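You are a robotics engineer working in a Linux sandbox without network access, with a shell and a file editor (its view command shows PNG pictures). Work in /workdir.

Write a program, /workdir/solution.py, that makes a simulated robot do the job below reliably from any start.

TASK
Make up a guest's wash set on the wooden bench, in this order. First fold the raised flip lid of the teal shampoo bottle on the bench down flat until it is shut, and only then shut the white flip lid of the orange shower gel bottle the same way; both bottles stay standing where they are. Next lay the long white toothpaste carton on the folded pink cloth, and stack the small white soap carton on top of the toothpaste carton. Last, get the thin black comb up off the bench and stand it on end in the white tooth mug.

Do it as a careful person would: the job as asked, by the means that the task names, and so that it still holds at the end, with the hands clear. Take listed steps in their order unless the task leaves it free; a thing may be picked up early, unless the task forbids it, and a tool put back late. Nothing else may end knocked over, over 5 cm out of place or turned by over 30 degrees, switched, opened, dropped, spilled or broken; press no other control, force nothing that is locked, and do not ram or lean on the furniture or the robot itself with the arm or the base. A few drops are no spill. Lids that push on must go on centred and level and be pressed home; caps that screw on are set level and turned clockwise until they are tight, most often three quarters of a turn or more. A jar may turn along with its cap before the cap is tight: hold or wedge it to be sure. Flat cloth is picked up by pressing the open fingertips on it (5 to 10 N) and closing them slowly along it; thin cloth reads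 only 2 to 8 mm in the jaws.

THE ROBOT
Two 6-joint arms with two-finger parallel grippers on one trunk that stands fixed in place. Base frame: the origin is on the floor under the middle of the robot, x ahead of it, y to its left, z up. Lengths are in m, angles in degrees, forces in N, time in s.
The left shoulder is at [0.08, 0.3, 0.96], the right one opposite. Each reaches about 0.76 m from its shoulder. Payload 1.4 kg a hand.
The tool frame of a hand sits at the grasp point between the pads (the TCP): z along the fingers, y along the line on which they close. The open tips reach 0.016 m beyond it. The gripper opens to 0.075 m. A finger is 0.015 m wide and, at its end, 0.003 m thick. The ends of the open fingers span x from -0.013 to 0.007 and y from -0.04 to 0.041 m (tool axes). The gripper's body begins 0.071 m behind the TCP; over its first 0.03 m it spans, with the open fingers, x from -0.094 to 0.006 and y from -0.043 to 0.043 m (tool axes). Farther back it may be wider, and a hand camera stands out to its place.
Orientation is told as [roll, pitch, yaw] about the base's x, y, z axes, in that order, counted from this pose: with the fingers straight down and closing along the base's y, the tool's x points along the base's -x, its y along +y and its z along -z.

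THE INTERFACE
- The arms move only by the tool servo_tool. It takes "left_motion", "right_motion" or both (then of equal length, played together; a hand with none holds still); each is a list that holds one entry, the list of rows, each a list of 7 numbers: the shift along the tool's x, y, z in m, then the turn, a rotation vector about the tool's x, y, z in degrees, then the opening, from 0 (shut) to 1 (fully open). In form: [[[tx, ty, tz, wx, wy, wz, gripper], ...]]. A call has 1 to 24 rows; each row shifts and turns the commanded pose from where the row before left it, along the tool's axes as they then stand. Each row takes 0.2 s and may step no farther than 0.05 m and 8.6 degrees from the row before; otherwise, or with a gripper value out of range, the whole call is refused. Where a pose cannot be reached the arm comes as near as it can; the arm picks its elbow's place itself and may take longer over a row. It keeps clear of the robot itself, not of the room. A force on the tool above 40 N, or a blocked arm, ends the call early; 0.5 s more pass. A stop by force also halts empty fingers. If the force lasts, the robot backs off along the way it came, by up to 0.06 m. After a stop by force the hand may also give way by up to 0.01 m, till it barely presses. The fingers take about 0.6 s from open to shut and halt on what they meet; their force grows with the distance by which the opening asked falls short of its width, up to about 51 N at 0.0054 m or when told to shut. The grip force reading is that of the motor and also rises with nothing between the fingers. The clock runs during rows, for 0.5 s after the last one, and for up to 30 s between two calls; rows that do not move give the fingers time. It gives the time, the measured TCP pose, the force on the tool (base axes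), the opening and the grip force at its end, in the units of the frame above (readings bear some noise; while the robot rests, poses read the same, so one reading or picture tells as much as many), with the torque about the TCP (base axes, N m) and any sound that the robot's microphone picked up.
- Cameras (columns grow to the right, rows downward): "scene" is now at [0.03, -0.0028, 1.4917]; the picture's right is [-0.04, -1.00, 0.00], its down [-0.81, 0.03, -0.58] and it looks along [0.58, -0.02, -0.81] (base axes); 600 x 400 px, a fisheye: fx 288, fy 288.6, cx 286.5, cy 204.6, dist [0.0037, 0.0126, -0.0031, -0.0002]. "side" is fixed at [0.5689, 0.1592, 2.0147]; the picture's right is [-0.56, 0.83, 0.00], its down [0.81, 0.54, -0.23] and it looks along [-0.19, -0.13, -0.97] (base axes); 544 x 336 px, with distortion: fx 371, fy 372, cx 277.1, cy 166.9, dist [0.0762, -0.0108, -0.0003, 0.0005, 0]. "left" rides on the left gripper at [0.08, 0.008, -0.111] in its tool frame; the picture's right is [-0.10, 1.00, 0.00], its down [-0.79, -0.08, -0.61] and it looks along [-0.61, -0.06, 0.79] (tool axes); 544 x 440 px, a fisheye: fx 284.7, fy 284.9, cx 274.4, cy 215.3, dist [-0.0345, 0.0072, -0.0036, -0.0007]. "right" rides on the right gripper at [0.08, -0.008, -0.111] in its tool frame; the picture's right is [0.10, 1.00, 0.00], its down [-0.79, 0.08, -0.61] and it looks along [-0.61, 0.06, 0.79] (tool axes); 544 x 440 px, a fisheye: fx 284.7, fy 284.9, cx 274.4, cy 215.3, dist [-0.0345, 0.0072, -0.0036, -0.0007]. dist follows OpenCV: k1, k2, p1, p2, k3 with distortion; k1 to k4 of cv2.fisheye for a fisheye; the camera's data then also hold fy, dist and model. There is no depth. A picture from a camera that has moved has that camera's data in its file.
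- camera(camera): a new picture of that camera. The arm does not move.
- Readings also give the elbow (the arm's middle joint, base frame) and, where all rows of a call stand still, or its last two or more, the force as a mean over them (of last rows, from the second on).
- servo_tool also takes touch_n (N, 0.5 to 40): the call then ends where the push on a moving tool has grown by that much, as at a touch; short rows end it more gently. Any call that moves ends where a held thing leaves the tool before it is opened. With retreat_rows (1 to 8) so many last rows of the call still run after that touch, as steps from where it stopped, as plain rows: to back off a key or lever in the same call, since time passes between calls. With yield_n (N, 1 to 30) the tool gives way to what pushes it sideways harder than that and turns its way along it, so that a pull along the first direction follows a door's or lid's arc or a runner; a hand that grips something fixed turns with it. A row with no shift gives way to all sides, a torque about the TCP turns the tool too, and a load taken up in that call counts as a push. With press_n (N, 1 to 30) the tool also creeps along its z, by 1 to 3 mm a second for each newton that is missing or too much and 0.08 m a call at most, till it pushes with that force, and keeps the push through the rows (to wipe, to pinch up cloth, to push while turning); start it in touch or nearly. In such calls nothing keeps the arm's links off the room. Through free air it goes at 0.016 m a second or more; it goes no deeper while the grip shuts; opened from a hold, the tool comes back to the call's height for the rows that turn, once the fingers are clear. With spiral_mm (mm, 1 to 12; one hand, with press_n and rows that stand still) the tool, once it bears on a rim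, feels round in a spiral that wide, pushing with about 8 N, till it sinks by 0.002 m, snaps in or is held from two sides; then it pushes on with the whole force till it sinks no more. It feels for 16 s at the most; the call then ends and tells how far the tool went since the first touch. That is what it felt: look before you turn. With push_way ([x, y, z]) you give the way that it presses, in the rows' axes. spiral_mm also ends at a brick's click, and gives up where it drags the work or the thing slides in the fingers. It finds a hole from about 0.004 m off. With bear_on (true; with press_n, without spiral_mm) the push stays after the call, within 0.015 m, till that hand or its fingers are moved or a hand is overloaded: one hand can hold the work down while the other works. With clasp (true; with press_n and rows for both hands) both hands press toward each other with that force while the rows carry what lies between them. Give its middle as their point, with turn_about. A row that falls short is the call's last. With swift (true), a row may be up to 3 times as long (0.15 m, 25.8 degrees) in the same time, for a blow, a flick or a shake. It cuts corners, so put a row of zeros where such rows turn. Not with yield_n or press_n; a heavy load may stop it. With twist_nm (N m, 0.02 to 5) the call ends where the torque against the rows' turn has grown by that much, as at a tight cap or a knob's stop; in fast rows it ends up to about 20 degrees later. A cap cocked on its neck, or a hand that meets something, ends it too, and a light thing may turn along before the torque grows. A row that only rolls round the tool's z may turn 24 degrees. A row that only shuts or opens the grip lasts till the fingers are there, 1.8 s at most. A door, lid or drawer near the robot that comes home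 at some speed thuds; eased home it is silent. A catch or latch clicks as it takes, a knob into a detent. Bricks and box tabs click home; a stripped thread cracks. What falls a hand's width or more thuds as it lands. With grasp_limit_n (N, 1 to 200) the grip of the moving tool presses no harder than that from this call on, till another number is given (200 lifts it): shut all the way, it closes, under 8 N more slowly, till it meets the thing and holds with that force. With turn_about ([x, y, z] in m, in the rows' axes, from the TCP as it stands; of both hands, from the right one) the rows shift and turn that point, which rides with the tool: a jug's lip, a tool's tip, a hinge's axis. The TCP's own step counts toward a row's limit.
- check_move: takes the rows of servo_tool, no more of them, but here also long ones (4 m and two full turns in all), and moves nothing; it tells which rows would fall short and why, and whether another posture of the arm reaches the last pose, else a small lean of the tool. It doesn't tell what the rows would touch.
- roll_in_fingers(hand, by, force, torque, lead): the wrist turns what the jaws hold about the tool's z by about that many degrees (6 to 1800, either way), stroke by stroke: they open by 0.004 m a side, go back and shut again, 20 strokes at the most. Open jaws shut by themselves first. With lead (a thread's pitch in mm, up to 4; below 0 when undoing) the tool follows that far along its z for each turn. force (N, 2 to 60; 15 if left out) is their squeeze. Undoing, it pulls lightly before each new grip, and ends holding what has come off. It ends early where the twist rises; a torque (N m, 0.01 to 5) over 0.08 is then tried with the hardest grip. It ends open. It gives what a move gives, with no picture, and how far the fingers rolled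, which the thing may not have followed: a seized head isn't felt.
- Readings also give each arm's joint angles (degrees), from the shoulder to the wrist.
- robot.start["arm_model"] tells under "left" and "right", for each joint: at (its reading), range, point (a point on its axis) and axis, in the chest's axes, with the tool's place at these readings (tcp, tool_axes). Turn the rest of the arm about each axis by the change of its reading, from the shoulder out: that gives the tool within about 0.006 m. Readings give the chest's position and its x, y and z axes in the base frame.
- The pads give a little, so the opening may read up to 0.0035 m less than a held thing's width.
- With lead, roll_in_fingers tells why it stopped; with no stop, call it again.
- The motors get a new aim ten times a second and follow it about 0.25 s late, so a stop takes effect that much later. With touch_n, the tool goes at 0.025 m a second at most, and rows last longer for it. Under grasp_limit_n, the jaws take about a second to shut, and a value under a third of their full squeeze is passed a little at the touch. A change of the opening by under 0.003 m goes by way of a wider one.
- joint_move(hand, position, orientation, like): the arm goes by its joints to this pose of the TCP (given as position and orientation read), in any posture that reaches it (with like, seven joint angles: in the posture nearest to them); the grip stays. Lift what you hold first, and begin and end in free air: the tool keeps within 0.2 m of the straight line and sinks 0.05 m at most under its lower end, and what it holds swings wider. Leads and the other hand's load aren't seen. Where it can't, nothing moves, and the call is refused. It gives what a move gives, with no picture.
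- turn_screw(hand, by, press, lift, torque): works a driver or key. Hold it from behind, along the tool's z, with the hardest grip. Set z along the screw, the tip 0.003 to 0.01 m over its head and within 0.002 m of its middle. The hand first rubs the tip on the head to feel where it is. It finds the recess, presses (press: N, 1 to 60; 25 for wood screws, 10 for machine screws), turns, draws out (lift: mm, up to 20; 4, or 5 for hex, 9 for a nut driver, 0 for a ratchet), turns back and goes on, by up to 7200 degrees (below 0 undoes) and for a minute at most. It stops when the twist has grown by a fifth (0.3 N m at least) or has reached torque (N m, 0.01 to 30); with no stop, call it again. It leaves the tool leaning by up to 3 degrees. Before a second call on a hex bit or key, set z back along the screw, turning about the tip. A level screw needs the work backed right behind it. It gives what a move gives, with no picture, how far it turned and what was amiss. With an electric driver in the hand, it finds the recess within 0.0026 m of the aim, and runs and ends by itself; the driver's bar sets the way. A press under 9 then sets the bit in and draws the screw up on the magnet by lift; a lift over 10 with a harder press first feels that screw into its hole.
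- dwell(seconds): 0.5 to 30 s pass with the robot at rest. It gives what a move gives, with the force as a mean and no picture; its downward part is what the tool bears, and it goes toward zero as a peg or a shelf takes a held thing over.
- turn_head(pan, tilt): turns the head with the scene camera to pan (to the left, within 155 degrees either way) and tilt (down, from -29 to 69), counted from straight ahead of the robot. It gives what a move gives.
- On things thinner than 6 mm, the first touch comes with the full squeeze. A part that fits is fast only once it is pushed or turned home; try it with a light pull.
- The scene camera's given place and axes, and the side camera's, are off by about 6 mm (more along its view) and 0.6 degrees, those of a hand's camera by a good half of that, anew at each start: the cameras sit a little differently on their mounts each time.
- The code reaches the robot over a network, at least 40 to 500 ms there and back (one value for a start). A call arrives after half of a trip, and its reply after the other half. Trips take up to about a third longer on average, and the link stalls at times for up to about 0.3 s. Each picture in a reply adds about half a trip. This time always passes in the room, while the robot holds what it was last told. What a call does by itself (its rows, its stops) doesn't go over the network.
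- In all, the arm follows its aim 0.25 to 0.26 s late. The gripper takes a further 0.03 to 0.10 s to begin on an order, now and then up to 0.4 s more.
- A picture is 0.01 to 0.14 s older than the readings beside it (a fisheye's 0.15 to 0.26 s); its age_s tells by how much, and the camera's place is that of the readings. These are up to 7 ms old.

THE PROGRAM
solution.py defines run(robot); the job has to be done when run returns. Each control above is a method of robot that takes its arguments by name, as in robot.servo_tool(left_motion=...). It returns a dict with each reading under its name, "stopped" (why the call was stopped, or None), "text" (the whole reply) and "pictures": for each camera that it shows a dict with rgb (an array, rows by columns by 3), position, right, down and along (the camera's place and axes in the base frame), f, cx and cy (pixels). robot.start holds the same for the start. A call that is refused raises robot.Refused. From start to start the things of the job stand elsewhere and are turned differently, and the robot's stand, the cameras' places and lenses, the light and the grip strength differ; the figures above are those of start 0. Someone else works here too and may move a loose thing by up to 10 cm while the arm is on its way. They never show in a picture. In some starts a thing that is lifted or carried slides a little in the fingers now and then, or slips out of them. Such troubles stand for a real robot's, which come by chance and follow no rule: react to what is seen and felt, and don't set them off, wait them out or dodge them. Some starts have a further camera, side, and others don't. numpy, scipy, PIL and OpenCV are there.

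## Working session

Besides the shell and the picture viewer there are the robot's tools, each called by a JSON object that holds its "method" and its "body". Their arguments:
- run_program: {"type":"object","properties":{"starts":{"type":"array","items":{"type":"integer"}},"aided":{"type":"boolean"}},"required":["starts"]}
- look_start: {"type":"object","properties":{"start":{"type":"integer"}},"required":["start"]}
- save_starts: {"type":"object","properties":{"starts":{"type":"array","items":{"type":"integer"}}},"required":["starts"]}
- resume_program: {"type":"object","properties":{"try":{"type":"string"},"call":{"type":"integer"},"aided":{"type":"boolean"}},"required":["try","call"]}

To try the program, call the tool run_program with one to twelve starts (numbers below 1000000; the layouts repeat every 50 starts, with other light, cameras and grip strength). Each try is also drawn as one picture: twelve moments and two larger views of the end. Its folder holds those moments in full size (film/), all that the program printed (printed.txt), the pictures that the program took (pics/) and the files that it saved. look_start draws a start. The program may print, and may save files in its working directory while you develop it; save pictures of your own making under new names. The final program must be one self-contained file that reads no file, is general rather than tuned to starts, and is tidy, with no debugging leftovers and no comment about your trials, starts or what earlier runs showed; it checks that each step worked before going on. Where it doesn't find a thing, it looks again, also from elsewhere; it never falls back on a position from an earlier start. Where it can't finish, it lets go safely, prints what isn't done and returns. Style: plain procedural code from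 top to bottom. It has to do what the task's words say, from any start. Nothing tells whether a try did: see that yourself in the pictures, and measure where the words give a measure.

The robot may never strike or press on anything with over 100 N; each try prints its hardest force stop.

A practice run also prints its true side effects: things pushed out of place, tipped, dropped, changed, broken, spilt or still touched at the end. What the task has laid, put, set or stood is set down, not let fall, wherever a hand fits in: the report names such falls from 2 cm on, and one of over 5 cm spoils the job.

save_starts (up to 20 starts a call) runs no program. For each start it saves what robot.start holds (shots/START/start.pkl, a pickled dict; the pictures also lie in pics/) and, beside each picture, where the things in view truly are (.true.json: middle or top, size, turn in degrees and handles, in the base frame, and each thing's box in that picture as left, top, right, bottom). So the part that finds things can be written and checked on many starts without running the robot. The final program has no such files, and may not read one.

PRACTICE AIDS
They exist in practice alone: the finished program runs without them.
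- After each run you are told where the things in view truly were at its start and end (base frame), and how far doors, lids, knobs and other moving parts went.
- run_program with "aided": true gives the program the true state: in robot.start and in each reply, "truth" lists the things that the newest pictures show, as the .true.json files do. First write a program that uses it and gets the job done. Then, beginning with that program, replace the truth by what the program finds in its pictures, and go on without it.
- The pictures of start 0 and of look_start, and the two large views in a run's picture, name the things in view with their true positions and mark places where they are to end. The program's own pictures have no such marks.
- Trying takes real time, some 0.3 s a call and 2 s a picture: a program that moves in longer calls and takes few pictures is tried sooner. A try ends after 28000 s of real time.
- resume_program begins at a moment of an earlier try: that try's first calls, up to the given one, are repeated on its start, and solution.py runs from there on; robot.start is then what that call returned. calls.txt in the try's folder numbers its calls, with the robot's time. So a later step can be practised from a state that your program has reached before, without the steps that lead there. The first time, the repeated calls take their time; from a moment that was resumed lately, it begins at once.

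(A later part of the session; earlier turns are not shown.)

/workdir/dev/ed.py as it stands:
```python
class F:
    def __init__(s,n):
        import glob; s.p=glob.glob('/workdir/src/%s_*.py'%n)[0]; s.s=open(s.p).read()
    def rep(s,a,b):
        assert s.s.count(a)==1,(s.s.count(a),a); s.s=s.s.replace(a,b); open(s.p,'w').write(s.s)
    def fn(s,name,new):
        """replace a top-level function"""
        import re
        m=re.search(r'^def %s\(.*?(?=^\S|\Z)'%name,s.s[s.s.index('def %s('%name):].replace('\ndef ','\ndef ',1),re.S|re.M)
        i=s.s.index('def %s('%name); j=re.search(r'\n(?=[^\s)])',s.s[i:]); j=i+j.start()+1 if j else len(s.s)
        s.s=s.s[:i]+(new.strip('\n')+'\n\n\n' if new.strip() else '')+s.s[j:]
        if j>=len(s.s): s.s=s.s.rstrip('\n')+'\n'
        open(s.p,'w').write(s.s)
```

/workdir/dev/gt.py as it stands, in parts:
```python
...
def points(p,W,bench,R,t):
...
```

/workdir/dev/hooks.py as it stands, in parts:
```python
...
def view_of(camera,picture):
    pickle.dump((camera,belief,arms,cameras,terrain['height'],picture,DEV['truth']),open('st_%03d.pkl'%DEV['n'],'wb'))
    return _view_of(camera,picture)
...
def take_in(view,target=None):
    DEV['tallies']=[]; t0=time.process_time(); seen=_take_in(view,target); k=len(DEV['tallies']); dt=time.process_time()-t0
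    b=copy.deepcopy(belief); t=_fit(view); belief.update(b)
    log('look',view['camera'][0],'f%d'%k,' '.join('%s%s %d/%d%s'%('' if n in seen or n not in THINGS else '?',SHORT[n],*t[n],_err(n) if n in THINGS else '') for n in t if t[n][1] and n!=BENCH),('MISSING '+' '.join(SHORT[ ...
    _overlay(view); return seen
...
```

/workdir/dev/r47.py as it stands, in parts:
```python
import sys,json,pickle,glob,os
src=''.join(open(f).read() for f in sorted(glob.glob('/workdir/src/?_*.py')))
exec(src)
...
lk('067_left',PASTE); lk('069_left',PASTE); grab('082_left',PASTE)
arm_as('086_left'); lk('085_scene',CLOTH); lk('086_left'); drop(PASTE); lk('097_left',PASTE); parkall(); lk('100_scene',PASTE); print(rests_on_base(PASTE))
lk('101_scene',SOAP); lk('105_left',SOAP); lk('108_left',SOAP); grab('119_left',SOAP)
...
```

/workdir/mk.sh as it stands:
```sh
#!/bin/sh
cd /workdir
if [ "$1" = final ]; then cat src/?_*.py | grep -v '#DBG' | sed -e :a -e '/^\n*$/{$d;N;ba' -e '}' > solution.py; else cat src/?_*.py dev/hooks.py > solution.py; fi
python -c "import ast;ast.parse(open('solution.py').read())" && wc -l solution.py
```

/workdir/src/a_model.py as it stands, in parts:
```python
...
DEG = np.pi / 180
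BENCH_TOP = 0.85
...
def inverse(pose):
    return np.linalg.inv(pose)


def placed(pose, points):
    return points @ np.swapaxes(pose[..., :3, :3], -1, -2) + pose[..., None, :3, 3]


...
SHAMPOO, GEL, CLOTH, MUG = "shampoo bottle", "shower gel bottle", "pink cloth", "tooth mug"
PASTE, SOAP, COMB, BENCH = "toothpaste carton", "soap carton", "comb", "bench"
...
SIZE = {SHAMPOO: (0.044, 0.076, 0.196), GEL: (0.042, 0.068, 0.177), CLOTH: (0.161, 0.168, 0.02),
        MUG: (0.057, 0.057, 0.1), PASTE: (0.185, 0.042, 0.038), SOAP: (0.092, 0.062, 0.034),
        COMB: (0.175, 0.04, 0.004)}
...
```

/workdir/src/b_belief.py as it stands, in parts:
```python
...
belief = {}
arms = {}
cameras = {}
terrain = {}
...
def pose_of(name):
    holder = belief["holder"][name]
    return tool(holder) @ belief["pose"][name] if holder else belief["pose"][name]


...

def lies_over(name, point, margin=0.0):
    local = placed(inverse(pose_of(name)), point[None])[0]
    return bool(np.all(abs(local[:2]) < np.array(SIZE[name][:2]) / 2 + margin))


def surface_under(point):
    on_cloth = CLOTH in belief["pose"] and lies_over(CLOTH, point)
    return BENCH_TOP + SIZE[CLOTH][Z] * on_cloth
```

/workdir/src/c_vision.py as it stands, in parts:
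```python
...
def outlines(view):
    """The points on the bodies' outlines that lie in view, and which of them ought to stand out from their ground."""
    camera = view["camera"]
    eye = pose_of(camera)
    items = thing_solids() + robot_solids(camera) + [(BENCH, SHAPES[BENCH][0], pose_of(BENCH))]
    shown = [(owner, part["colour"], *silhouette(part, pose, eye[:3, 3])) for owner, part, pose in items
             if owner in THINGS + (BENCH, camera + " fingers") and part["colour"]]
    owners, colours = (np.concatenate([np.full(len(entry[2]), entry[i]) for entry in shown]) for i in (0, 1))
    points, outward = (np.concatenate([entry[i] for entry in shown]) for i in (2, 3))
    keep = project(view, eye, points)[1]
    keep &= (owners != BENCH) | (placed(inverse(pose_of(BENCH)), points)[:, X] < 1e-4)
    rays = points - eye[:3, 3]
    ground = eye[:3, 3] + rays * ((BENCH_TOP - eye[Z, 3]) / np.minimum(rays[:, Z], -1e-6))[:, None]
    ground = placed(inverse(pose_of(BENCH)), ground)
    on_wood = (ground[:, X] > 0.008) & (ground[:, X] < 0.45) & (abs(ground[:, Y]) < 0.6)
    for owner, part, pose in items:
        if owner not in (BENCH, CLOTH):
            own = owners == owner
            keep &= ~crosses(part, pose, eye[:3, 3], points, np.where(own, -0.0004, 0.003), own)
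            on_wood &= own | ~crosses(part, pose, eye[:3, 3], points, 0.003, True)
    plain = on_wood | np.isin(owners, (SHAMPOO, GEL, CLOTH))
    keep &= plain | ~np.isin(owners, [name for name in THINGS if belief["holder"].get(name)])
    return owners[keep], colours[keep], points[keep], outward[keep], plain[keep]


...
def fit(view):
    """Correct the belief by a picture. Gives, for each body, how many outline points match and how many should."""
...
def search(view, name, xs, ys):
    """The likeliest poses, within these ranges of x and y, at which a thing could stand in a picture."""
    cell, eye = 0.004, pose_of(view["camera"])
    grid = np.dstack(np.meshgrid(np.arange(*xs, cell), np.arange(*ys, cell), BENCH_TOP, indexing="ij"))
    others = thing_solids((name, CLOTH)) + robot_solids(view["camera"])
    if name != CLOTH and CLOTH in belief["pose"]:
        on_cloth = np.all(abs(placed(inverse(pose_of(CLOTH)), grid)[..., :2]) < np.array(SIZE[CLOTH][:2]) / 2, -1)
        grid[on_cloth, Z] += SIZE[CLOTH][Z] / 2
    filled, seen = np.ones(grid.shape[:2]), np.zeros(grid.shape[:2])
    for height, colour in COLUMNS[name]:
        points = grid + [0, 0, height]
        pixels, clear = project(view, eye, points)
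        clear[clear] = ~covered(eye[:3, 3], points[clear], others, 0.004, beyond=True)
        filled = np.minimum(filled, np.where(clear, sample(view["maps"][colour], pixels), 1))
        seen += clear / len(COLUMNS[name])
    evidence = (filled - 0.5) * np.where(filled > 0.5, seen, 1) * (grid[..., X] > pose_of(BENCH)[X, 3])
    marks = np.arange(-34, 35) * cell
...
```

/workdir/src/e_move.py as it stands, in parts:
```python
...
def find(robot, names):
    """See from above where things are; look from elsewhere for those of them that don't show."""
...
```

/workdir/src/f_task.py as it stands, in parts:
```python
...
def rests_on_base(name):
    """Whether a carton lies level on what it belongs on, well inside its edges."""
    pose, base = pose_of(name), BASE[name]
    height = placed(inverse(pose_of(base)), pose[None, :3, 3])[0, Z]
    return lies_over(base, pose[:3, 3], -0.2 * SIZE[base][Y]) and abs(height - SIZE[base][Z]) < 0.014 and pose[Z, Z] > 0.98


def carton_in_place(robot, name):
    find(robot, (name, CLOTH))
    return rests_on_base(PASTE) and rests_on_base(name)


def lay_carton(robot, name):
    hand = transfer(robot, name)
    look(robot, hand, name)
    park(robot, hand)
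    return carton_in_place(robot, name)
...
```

View /workdir/view/a.png

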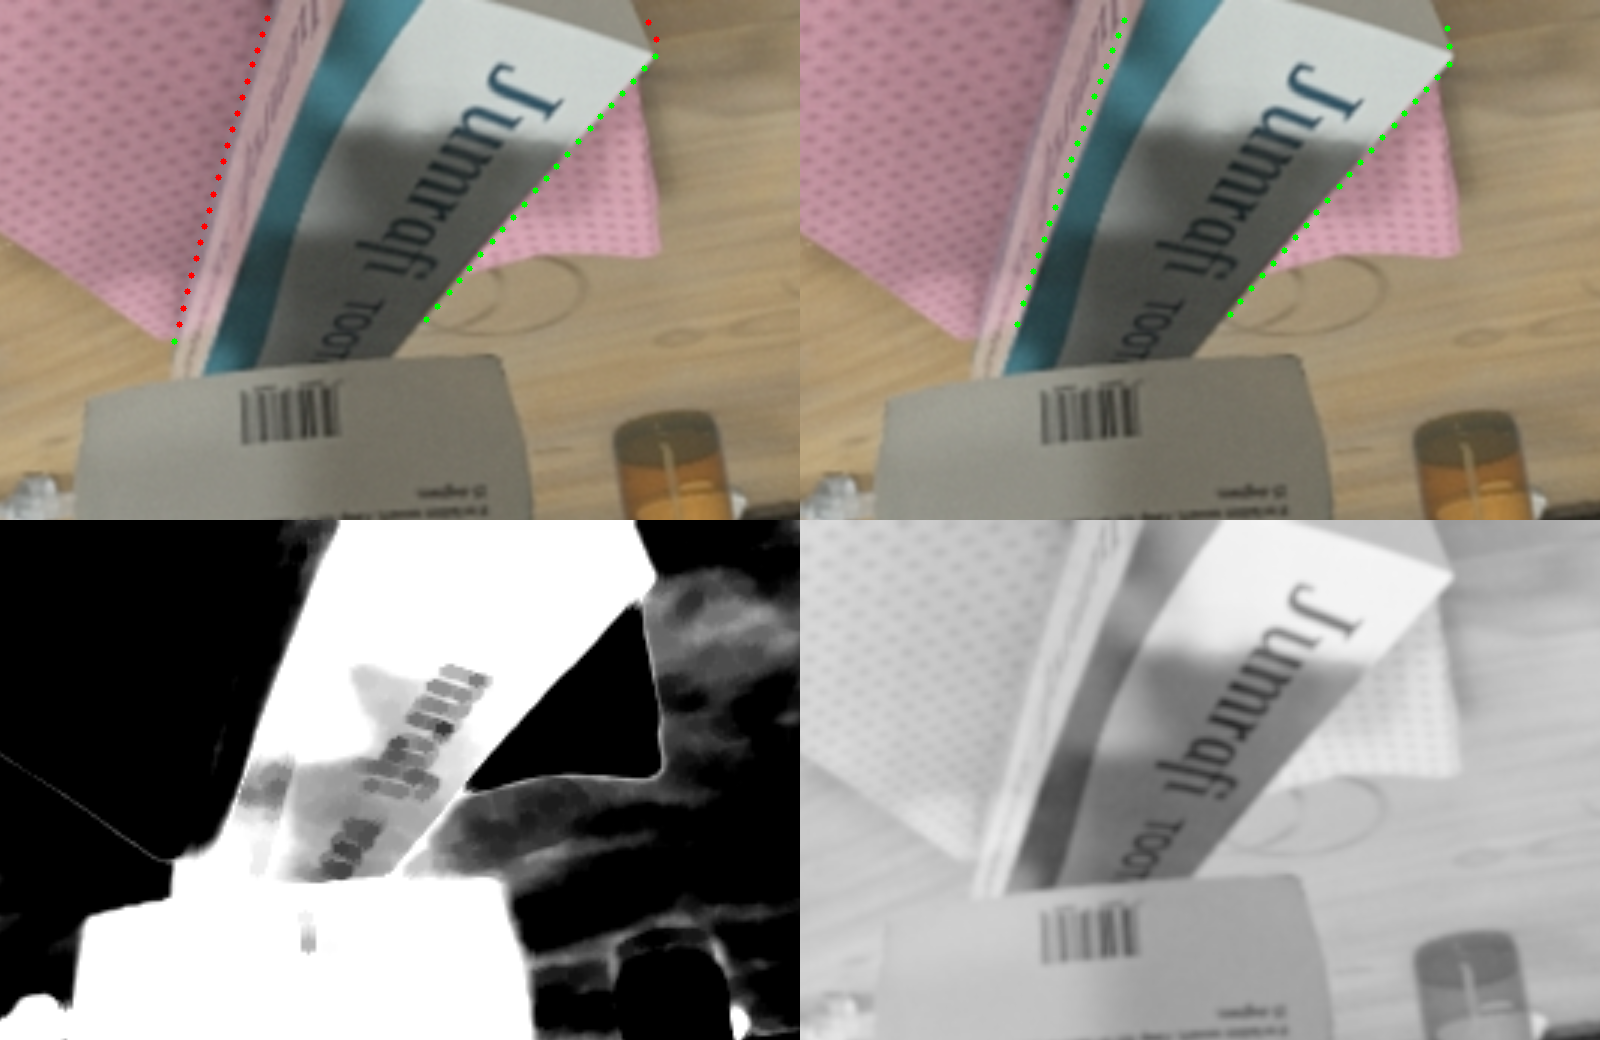

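```bash
cd /workdir && export OPENBLAS_NUM_THREADS=1 && cat > /tmp/e2.py <<'EOF'
exec(open('/workdir/dev/ed.py').read())
b=F('b')
b.fn('lies_over','''
def lies_over(name, points, margin=0.0):
    local = placed(inverse(pose_of(name)), points[..., None, :])[..., 0, :2]
    return np.all(abs(local) < np.array(SIZE[name][:2]) / 2 + margin, -1)
''')
b.rep('''def surface_under(point):
    on_cloth = CLOTH in belief["pose"] and lies_over(CLOTH, point)
''','''def surface_under(points):
    on_cloth = CLOTH in belief["pose"] and lies_over(CLOTH, points)
''')
c=F('c')
c.rep('''    rays = points - eye[:3, 3]
    ground = eye''','''    # A carton's side takes on the tint of the cloth under it, so its foot doesn't show there.
    surface = surface_under(points)
    keep &= ~(np.isin(owners, (PASTE, SOAP)) & (surface > BENCH_TOP) & (points[:, Z] < surface + 0.008))
    rays = points - eye[:3, 3]
    ground = eye''')
c.rep('''    if name != CLOTH and CLOTH in belief["pose"]:
        on_cloth = np.all(abs(placed(inverse(pose_of(CLOTH)), grid)[..., :2]) < np.array(SIZE[CLOTH][:2]) / 2, -1)
        grid[on_cloth, Z] += SIZE[CLOTH][Z] / 2
''','''    if name != CLOTH:
        grid[..., Z] = (BENCH_TOP + surface_under(grid)) / 2
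''')
f=F('f')
f.fn('carton_in_place','''
def carton_in_place(robot, name):
    """Whether the stack lies right up to this carton, which from then on counts as at rest again."""
    find(robot, (name, CLOTH))
    in_place = rests_on_base(PASTE) and rests_on_base(name)
    if in_place:
        belief["handled"].discard(name)
    return in_place
''')
EOF
python /tmp/e2.py && echo "--- foot rule only" && python dev/r47.py | sed -n '10,40p' | cut -d'|' -f2,3 | cut -c1-170
sed "s/print(rests_on_base(PASTE))/print(rests_on_base(PASTE)); belief['handled'].discard(PASTE)/" dev/r47.py > /tmp/r47b.py; echo "--- both"; python /tmp/r47b.py | sed -n '10,40p' | cut -d'|' -f2,3 | cut -c1-170
echo "--- at-rest rule only"; sed "s#/workdir/src/#/workdir/src_bak8/#" /tmp/r47b.py > /tmp/r47c.py;  python /tmp/r47c.py | sed -n '17,40p' | cut -d'|' -f2,3 | cut -c1-170
```

```text
--- foot rule only
 toot 52/55 [665.3 131.9 871.4] y-44 tilt1 w-0.2 | soap 28/28 [507.1 154.5 850. ] y-90 tilt0 w-0.8
 toot 16/20 [665.4 131.7 871.2] y-44 tilt1 w-0.2 | soap 34/34 [507.2 154.7 850.1] y-90 tilt0 w-0.8
True
 toot 17/20 [665.5 131.6 871.2] y-44 tilt1 w-0.2 | soap 35/35 [507.1 154.8 850.1] y-90 tilt0 w-0.8
 toot 23/27 [665.2 131.9 871.5] y-44 tilt1 w-0.2 | soap 30/30 [506.8 155.1 850.1] y-89 tilt0 w-0.8
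 toot 27/28 [664.8 132.1 871.5] y-44 tilt1 w-0.2 | soap 28/30 [506.5 155.3 850.2] y-89 tilt0 w-0.8
 toot 34/35 [664.7 132.2 871.7] y-44 tilt0 w-0.2 | soap 23/28 [506.4 158.1 875.3] y-90 tilt1 w-0.8
 ?toot 3/7 [664.7 132.2 871.7] y-44 tilt0 w-0.2 | ?soap 7/8 [652.1 135.5 944.9] y-25 tilt1 w-0.8
 toot 23/23 [665.1 131.6 871.4] y-44 tilt0 w-0.2 | soap 20/23 [651.2 134.5 945.2] y-25 tilt1 w-0.8
 ?toot 3/5 [665.1 131.6 871.4] y-44 tilt0 w-0.2 | ?soap 2/2 [662.5 139.5 919.5] y-23 tilt2 w-0.8
 toot 22/22 [665.8 131.  871.3] y-44 tilt0 w-0.1 | soap 19/20 [662.1 139.5 919.6] y-23 tilt1 w-0.8
 toot 14/14 [665.3 130.9 871.2] y-44 tilt0 w-0.1 | soap 44/46 [668.5 140.  911.1] y-24 tilt1 w-0.8
 ?toot 8/10 [665.3 130.9 871.2] y-44 tilt0 w-0.1 | soap 17/18 [668.7 139.7 910.9] y-24 tilt1 w-0.8
True True
 ?toot 8/10 [665.3 130.8 871.2] y-44 tilt0 w-0.1 | soap 17/18 [668.9 139.5 910.8] y-24 tilt0 w-0.8
 toot 18/19 [665.3 130.7 871.1] y-44 tilt0 w-0.1 | soap 30/31 [669.1 139.4 910.6] y-24 tilt0 w-0.8
 toot 17/17 [665.3 130.6 871. ] y-44 tilt0 w-0.1 | soap 36/38 [669.3 139.4 910.4] y-23 tilt0 w-0.8
 toot 24/24 [665.5 130.5 871. ] y-44 tilt0 w-0.1 | soap 19/21 [664.7 140.5 927.3] y-23 tilt2 w-0.8
 ?toot 4/8 [665.5 130.5 871. ] y-44 tilt0 w-0.1 | ?soap 8/10 [665.2 135.5 941.5] y-23 tilt1 w-0.8
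 toot 21/21 [665.4 130.5 871. ] y-44 tilt0 w-0.1 | soap 19/20 [666.3 136.5 942. ] y-23 tilt1 w-0.8
 ?toot 8/8 [665.4 130.8 871. ] y-44 tilt0 w-0.2 | soap 42/45 [665.6 134.7 908.2] y-25 tilt2 w-0.8
 ?toot 8/11 [665.4 130.7 871. ] y-44 tilt0 w-0.2 | soap 18/19 [665.6 134.5 908.2] y-25 tilt2 w-0.8
True True
--- both
 toot 52/55 [665.3 131.9 871.4] y-44 tilt1 w-0.2 | soap 28/28 [507.1 154.5 850. ] y-90 tilt0 w-0.8
 toot 16/20 [665.4 131.7 871.2] y-44 tilt1 w-0.2 | soap 34/34 [507.2 154.7 850.1] y-90 tilt0 w-0.8
True
 toot 17/20 [665.5 131.6 871.2] y-44 tilt1 w-0.2 | soap 35/35 [507.1 154.8 850.1] y-90 tilt0 w-0.8
 toot 23/27 [665.2 131.9 871.5] y-44 tilt1 w-0.2 | soap 30/30 [506.8 155.1 850.1] y-89 tilt0 w-0.8
 toot 27/28 [664.8 132.1 871.5] y-44 tilt1 w-0.2 | soap 28/30 [506.5 155.3 850.2] y-89 tilt0 w-0.8
 toot 34/35 [664.7 132.2 871.7] y-44 tilt0 w-0.2 | soap 23/28 [506.4 158.1 875.3] y-90 tilt1 w-0.8
 ?toot 3/7 [664.7 132.2 871.7] y-44 tilt0 w-0.2 | ?soap 7/8 [652.1 135.5 944.9] y-25 tilt1 w-0.8
 toot 23/23 [665.1 131.6 871.4] y-44 tilt0 w-0.2 | soap 20/23 [651.2 134.5 945.2] y-25 tilt1 w-0.8
 ?toot 3/5 [665.1 131.6 871.4] y-44 tilt0 w-0.2 | ?soap 2/2 [662.5 139.5 919.5] y-23 tilt2 w-0.8
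 toot 22/22 [665.8 131.  871.3] y-44 tilt0 w-0.1 | soap 19/20 [662.1 139.5 919.6] y-23 tilt1 w-0.8
 toot 14/14 [665.3 130.9 871.2] y-44 tilt0 w-0.1 | soap 44/46 [668.5 140.  911.1] y-24 tilt1 w-0.8
 ?toot 8/10 [665.3 130.9 871.2] y-44 tilt0 w-0.1 | soap 17/18 [668.7 139.7 910.9] y-24 tilt1 w-0.8
True True
 ?toot 8/10 [665.3 130.8 871.2] y-44 tilt0 w-0.1 | soap 17/18 [668.9 139.5 910.8] y-24 tilt0 w-0.8
 toot 18/19 [665.3 130.7 871.1] y-44 tilt0 w-0.1 | soap 30/31 [669.1 139.4 910.6] y-24 tilt0 w-0.8
 toot 17/17 [665.3 130.6 871. ] y-44 tilt0 w-0.1 | soap 36/38 [669.3 139.4 910.4] y-23 tilt0 w-0.8
 toot 24/24 [665.5 130.5 871. ] y-44 tilt0 w-0.1 | soap 19/21 [664.7 140.5 927.3] y-23 tilt2 w-0.8
 ?toot 4/8 [665.5 130.5 871. ] y-44 tilt0 w-0.1 | ?soap 8/10 [665.2 135.5 941.5] y-23 tilt1 w-0.8
 toot 21/21 [665.4 130.5 871. ] y-44 tilt0 w-0.1 | soap 19/20 [666.3 136.5 942. ] y-23 tilt1 w-0.8
 ?toot 8/8 [665.4 130.8 871. ] y-44 tilt0 w-0.2 | soap 42/45 [665.6 134.7 908.2] y-25 tilt2 w-0.8
 ?toot 8/11 [665.4 130.7 871. ] y-44 tilt0 w-0.2 | soap 18/19 [665.6 134.5 908.2] y-25 tilt2 w-0.8
True True
--- at-rest rule only
 toot 20/24 [664.7 132.3 872. ] y-44 tilt0 w-0.3 | ?soap 7/7 [652.2 135.4 944.8] y-25 tilt1 w-0.8
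 toot 24/44 [664.9 131.9 871.8] y-44 tilt0 w-0.2 | soap 20/23 [651.3 134.6 945.3] y-25 tilt1 w-0.8
 toot 19/21 [664.9 131.9 871.8] y-44 tilt0 w-0.3 | ?soap 2/2 [662.5 139.5 919.6] y-23 tilt2 w-0.8
 toot 26/44 [665.6 131.3 871.8] y-44 tilt0 w-0.2 | soap 19/20 [662.  139.7 919.7] y-23 tilt1 w-0.8
 toot 14/25 [665.  131.2 871.7] y-44 tilt0 w-0.2 | soap 43/45 [668.4 140.1 911.4] y-24 tilt1 w-0.8
 toot 24/27 [665.  131.2 871.7] y-44 tilt0 w-0.2 | soap 17/18 [668.7 139.8 911.2] y-24 tilt1 w-0.8
True True
 toot 25/27 [665.  131.3 871.8] y-44 tilt0 w-0.3 | soap 17/18 [668.8 139.6 911.1] y-24 tilt1 w-0.8
 toot 27/35 [665.  131.1 871.7] y-44 tilt0 w-0.3 | soap 29/30 [669.  139.6 910.8] y-24 tilt1 w-0.8
 toot 17/33 [665.  131.  871.6] y-44 tilt0 w-0.3 | soap 35/37 [669.1 139.6 910.6] y-23 tilt1 w-0.8
 toot 23/45 [665.1 130.9 871.6] y-44 tilt0 w-0.3 | soap 20/21 [664.7 140.6 927.5] y-23 tilt2 w-0.8
 toot 21/25 [665.1 130.9 871.7] y-44 tilt0 w-0.3 | ?soap 8/10 [665.2 135.5 941.6] y-23 tilt1 w-0.8
 toot 24/43 [665.  130.9 871.6] y-44 tilt0 w-0.3 | soap 19/20 [666.2 136.6 942.2] y-23 tilt1 w-0.8
 ?toot 9/15 [665.  131.2 871.6] y-44 tilt0 w-0.3 | soap 42/45 [665.5 134.8 908.5] y-25 tilt2 w-0.8
 toot 22/28 [665.  131.2 871.7] y-44 tilt0 w-0.3 | soap 18/19 [665.6 134.6 908.4] y-25 tilt2 w-0.8
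True True
```

```bash
cd /workdir && export OPENBLAS_NUM_THREADS=1 && cat > dev/z1.py <<'EOF'
import sys,pickle,glob
d=sys.argv[1]
exec(''.join(open(f).read() for f in sorted(glob.glob('/workdir/%s/?_*.py'%d))))
res={}
for f in sorted(glob.glob('/workdir/runs/02[89]_start*/st_*.pkl')+glob.glob('/workdir/runs/03[03]_start*/st_*.pkl')):
    camera,b,a,c,h,pic,T=pickle.load(open(f,'rb'))
    if PASTE not in b['pose'] or CLOTH not in b['pose'] or b['holder'][PASTE] or 'toothpaste box' not in T: continue
    t=T['toothpaste box']
    if t['centre'][2]<0.875 or COMB in b['handled']: continue
    belief.update(b); arms.update(a); cameras.update(c); terrain['height']=h
    v=view_of(camera,pic); lost=PASTE in belief['missing']; seen=take_in(v,PASTE); p=pose_of(PASTE).copy(); tl=fit(v)[PASTE]
    res[f[14:]]=(camera,lost,PASTE in seen,tl,np.arccos(min(1,p[2,2]))/DEG,(placed(p,np.array([[0,0,.019]]))[0,2]-t['centre'][2])*1000,t.get('tilt',0))
pickle.dump(res,open('/tmp/z1_%s.pkl'%d,'wb')); print(d,len(res))
EOF
(timeout 560 python dev/z1.py src_bak8 & timeout 560 python dev/z1.py src; wait)
```

```text
src 412
src_bak8 412
```

```bash
cd /workdir && python - <<'EOF'
import pickle,numpy as np
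A,B=(pickle.load(open('/tmp/z1_%s.pkl'%d,'rb')) for d in ('src_bak8','src'))
for cam in ('scene','hand'):
    ks=[k for k in A if (A[k][0]=='scene')==(cam=='scene')]
    for n,R in (('old',A),('new',B)):
        t=np.array([abs(R[k][4]-R[k][6]) for k in ks]); z=np.array([R[k][5] for k in ks])
        print(cam,n,len(ks),'seen',sum(R[k][2] for k in ks),'match %.2f'%(sum(R[k][3][0] for k in ks)/sum(R[k][3][1] for k in ks)),'tilt mean %.1f max %.1f >3: %d'%(t.mean(),t.max(),(t>3).sum()),'z %.1f+-%.1f max %.1f'%(z.mean(),z.std(),abs(z).max()))
for k in A:
    if A[k][1] or max(abs(R[k][4]-R[k][6]) for R in (A,B))>3: print(k,*['%s lost=%d seen=%d %s tilt %.0f z %.0f true %.0f |'%R[k] for R in (A,B)])
EOF
```

```text
scene old 169 seen 169 match 0.88 tilt mean 0.6 max 1.3 >3: 0 z 1.3+-0.7 max 3.3
scene new 169 seen 122 match 0.87 tilt mean 0.6 max 1.2 >3: 0 z 1.2+-0.7 max 3.2
hand old 243 seen 178 match 0.94 tilt mean 0.6 max 2.5 >3: 0 z 1.2+-0.7 max 3.3
hand new 243 seen 164 match 0.96 tilt mean 0.6 max 4.1 >3: 1 z 1.2+-0.7 max 3.3
030_start77/st_080.pkl left lost=0 seen=1 (37, 44) tilt 0 z 1 true 0 | left lost=0 seen=1 (31, 34) tilt 4 z 2 true 0 |
```

```bash
cd /workdir && export OPENBLAS_NUM_THREADS=1 && cat > /tmp/e3.py <<'EOF'
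exec(open('/workdir/dev/ed.py').read())
c=F('c')
c.rep('''    # A carton's side takes on the tint of the cloth under it, so its foot doesn't show there.
    surface = surface_under(points)
    keep &= ~(np.isin(owners, (PASTE, SOAP)) & (surface > BENCH_TOP) & (points[:, Z] < surface + 0.008))
''','')
f=F('f')
f.rep('in_place = rests_on_base(PASTE) and rests_on_base(name)','in_place = rests_on_base(name) and lies_over(CLOTH, pose_of(PASTE)[:3, 3], -0.03)')
EOF
python /tmp/e3.py && diff -r src_bak8 src; python /tmp/r47b.py | grep -v "^[0-9]"; grep -h lid_looks_shut runs/02[6-9]_start*/out.txt runs/03[03]_start*/out.txt | python -c "
import sys,re
r=[]
for l in sys.stdin:
    m=list(map(int,re.findall(r'\((\d+), (\d+)\), \((\d+), (\d+)\)',l)[0])); a,b=m[0]-m[1]/2,m[2]-m[3]/2; r.append((b-max(a,0),l.strip()))
print(len(r)); [print(x) for x in sorted(r)[:8]]"; ./mk.sh
```

```text
diff -r src_bak8/b_belief.py src/b_belief.py
167,169c167,169
< def lies_over(name, point, margin=0.0):
<     local = placed(inverse(pose_of(name)), point[None])[0]
<     return bool(np.all(abs(local[:2]) < np.array(SIZE[name][:2]) / 2 + margin))
---
> def lies_over(name, points, margin=0.0):
>     local = placed(inverse(pose_of(name)), points[..., None, :])[..., 0, :2]
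>     return np.all(abs(local) < np.array(SIZE[name][:2]) / 2 + margin, -1)
172,173c172,173
< def surface_under(point):
<     on_cloth = CLOTH in belief["pose"] and lies_over(CLOTH, point)
---
> def surface_under(points):
>     on_cloth = CLOTH in belief["pose"] and lies_over(CLOTH, points)
diff -r src_bak8/c_vision.py src/c_vision.py
202,204c202,203
<     if name != CLOTH and CLOTH in belief["pose"]:
<         on_cloth = np.all(abs(placed(inverse(pose_of(CLOTH)), grid)[..., :2]) < np.array(SIZE[CLOTH][:2]) / 2, -1)
<         grid[on_cloth, Z] += SIZE[CLOTH][Z] / 2
---
>     if name != CLOTH:
>         grid[..., Z] = (BENCH_TOP + surface_under(grid)) / 2
diff -r src_bak8/f_task.py src/f_task.py
197a198
>     """Whether the stack lies right up to this carton, which from then on counts as at rest again."""
199c200,203
<     return rests_on_base(PASTE) and rests_on_base(name)
---
>     in_place = rests_on_base(name) and lies_over(CLOTH, pose_of(PASTE)[:3, 3], -0.03)
>     if in_place:
>         belief["handled"].discard(name)
>     return in_place
True
True True
True True
86
(8.5, '45 = lid_looks_shut (True, [(52, 82), (70, 101)], -0.0)')
(13.5, '49 = lid_looks_shut (True, [(51, 83), (74, 102)], -0.0)')
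(17.0, '47 = lid_looks_shut (True, [(51, 83), (67, 81)], -0.0)')
(18.5, '32 = lid_looks_shut (True, [(45, 77), (60, 70)], -0.0)')
(18.5, '32 = lid_looks_shut (True, [(46, 85), (64, 84)], -0.0)')
(18.5, '33 = lid_looks_shut (True, [(42, 77), (56, 68)], -0.0)')
(19.0, '31 = lid_looks_shut (True, [(44, 78), (58, 68)], -0.0)')
(19.0, '31 = lid_looks_shut (True, [(45, 80), (60, 72)], -0.0)')
1667 solution.py
```

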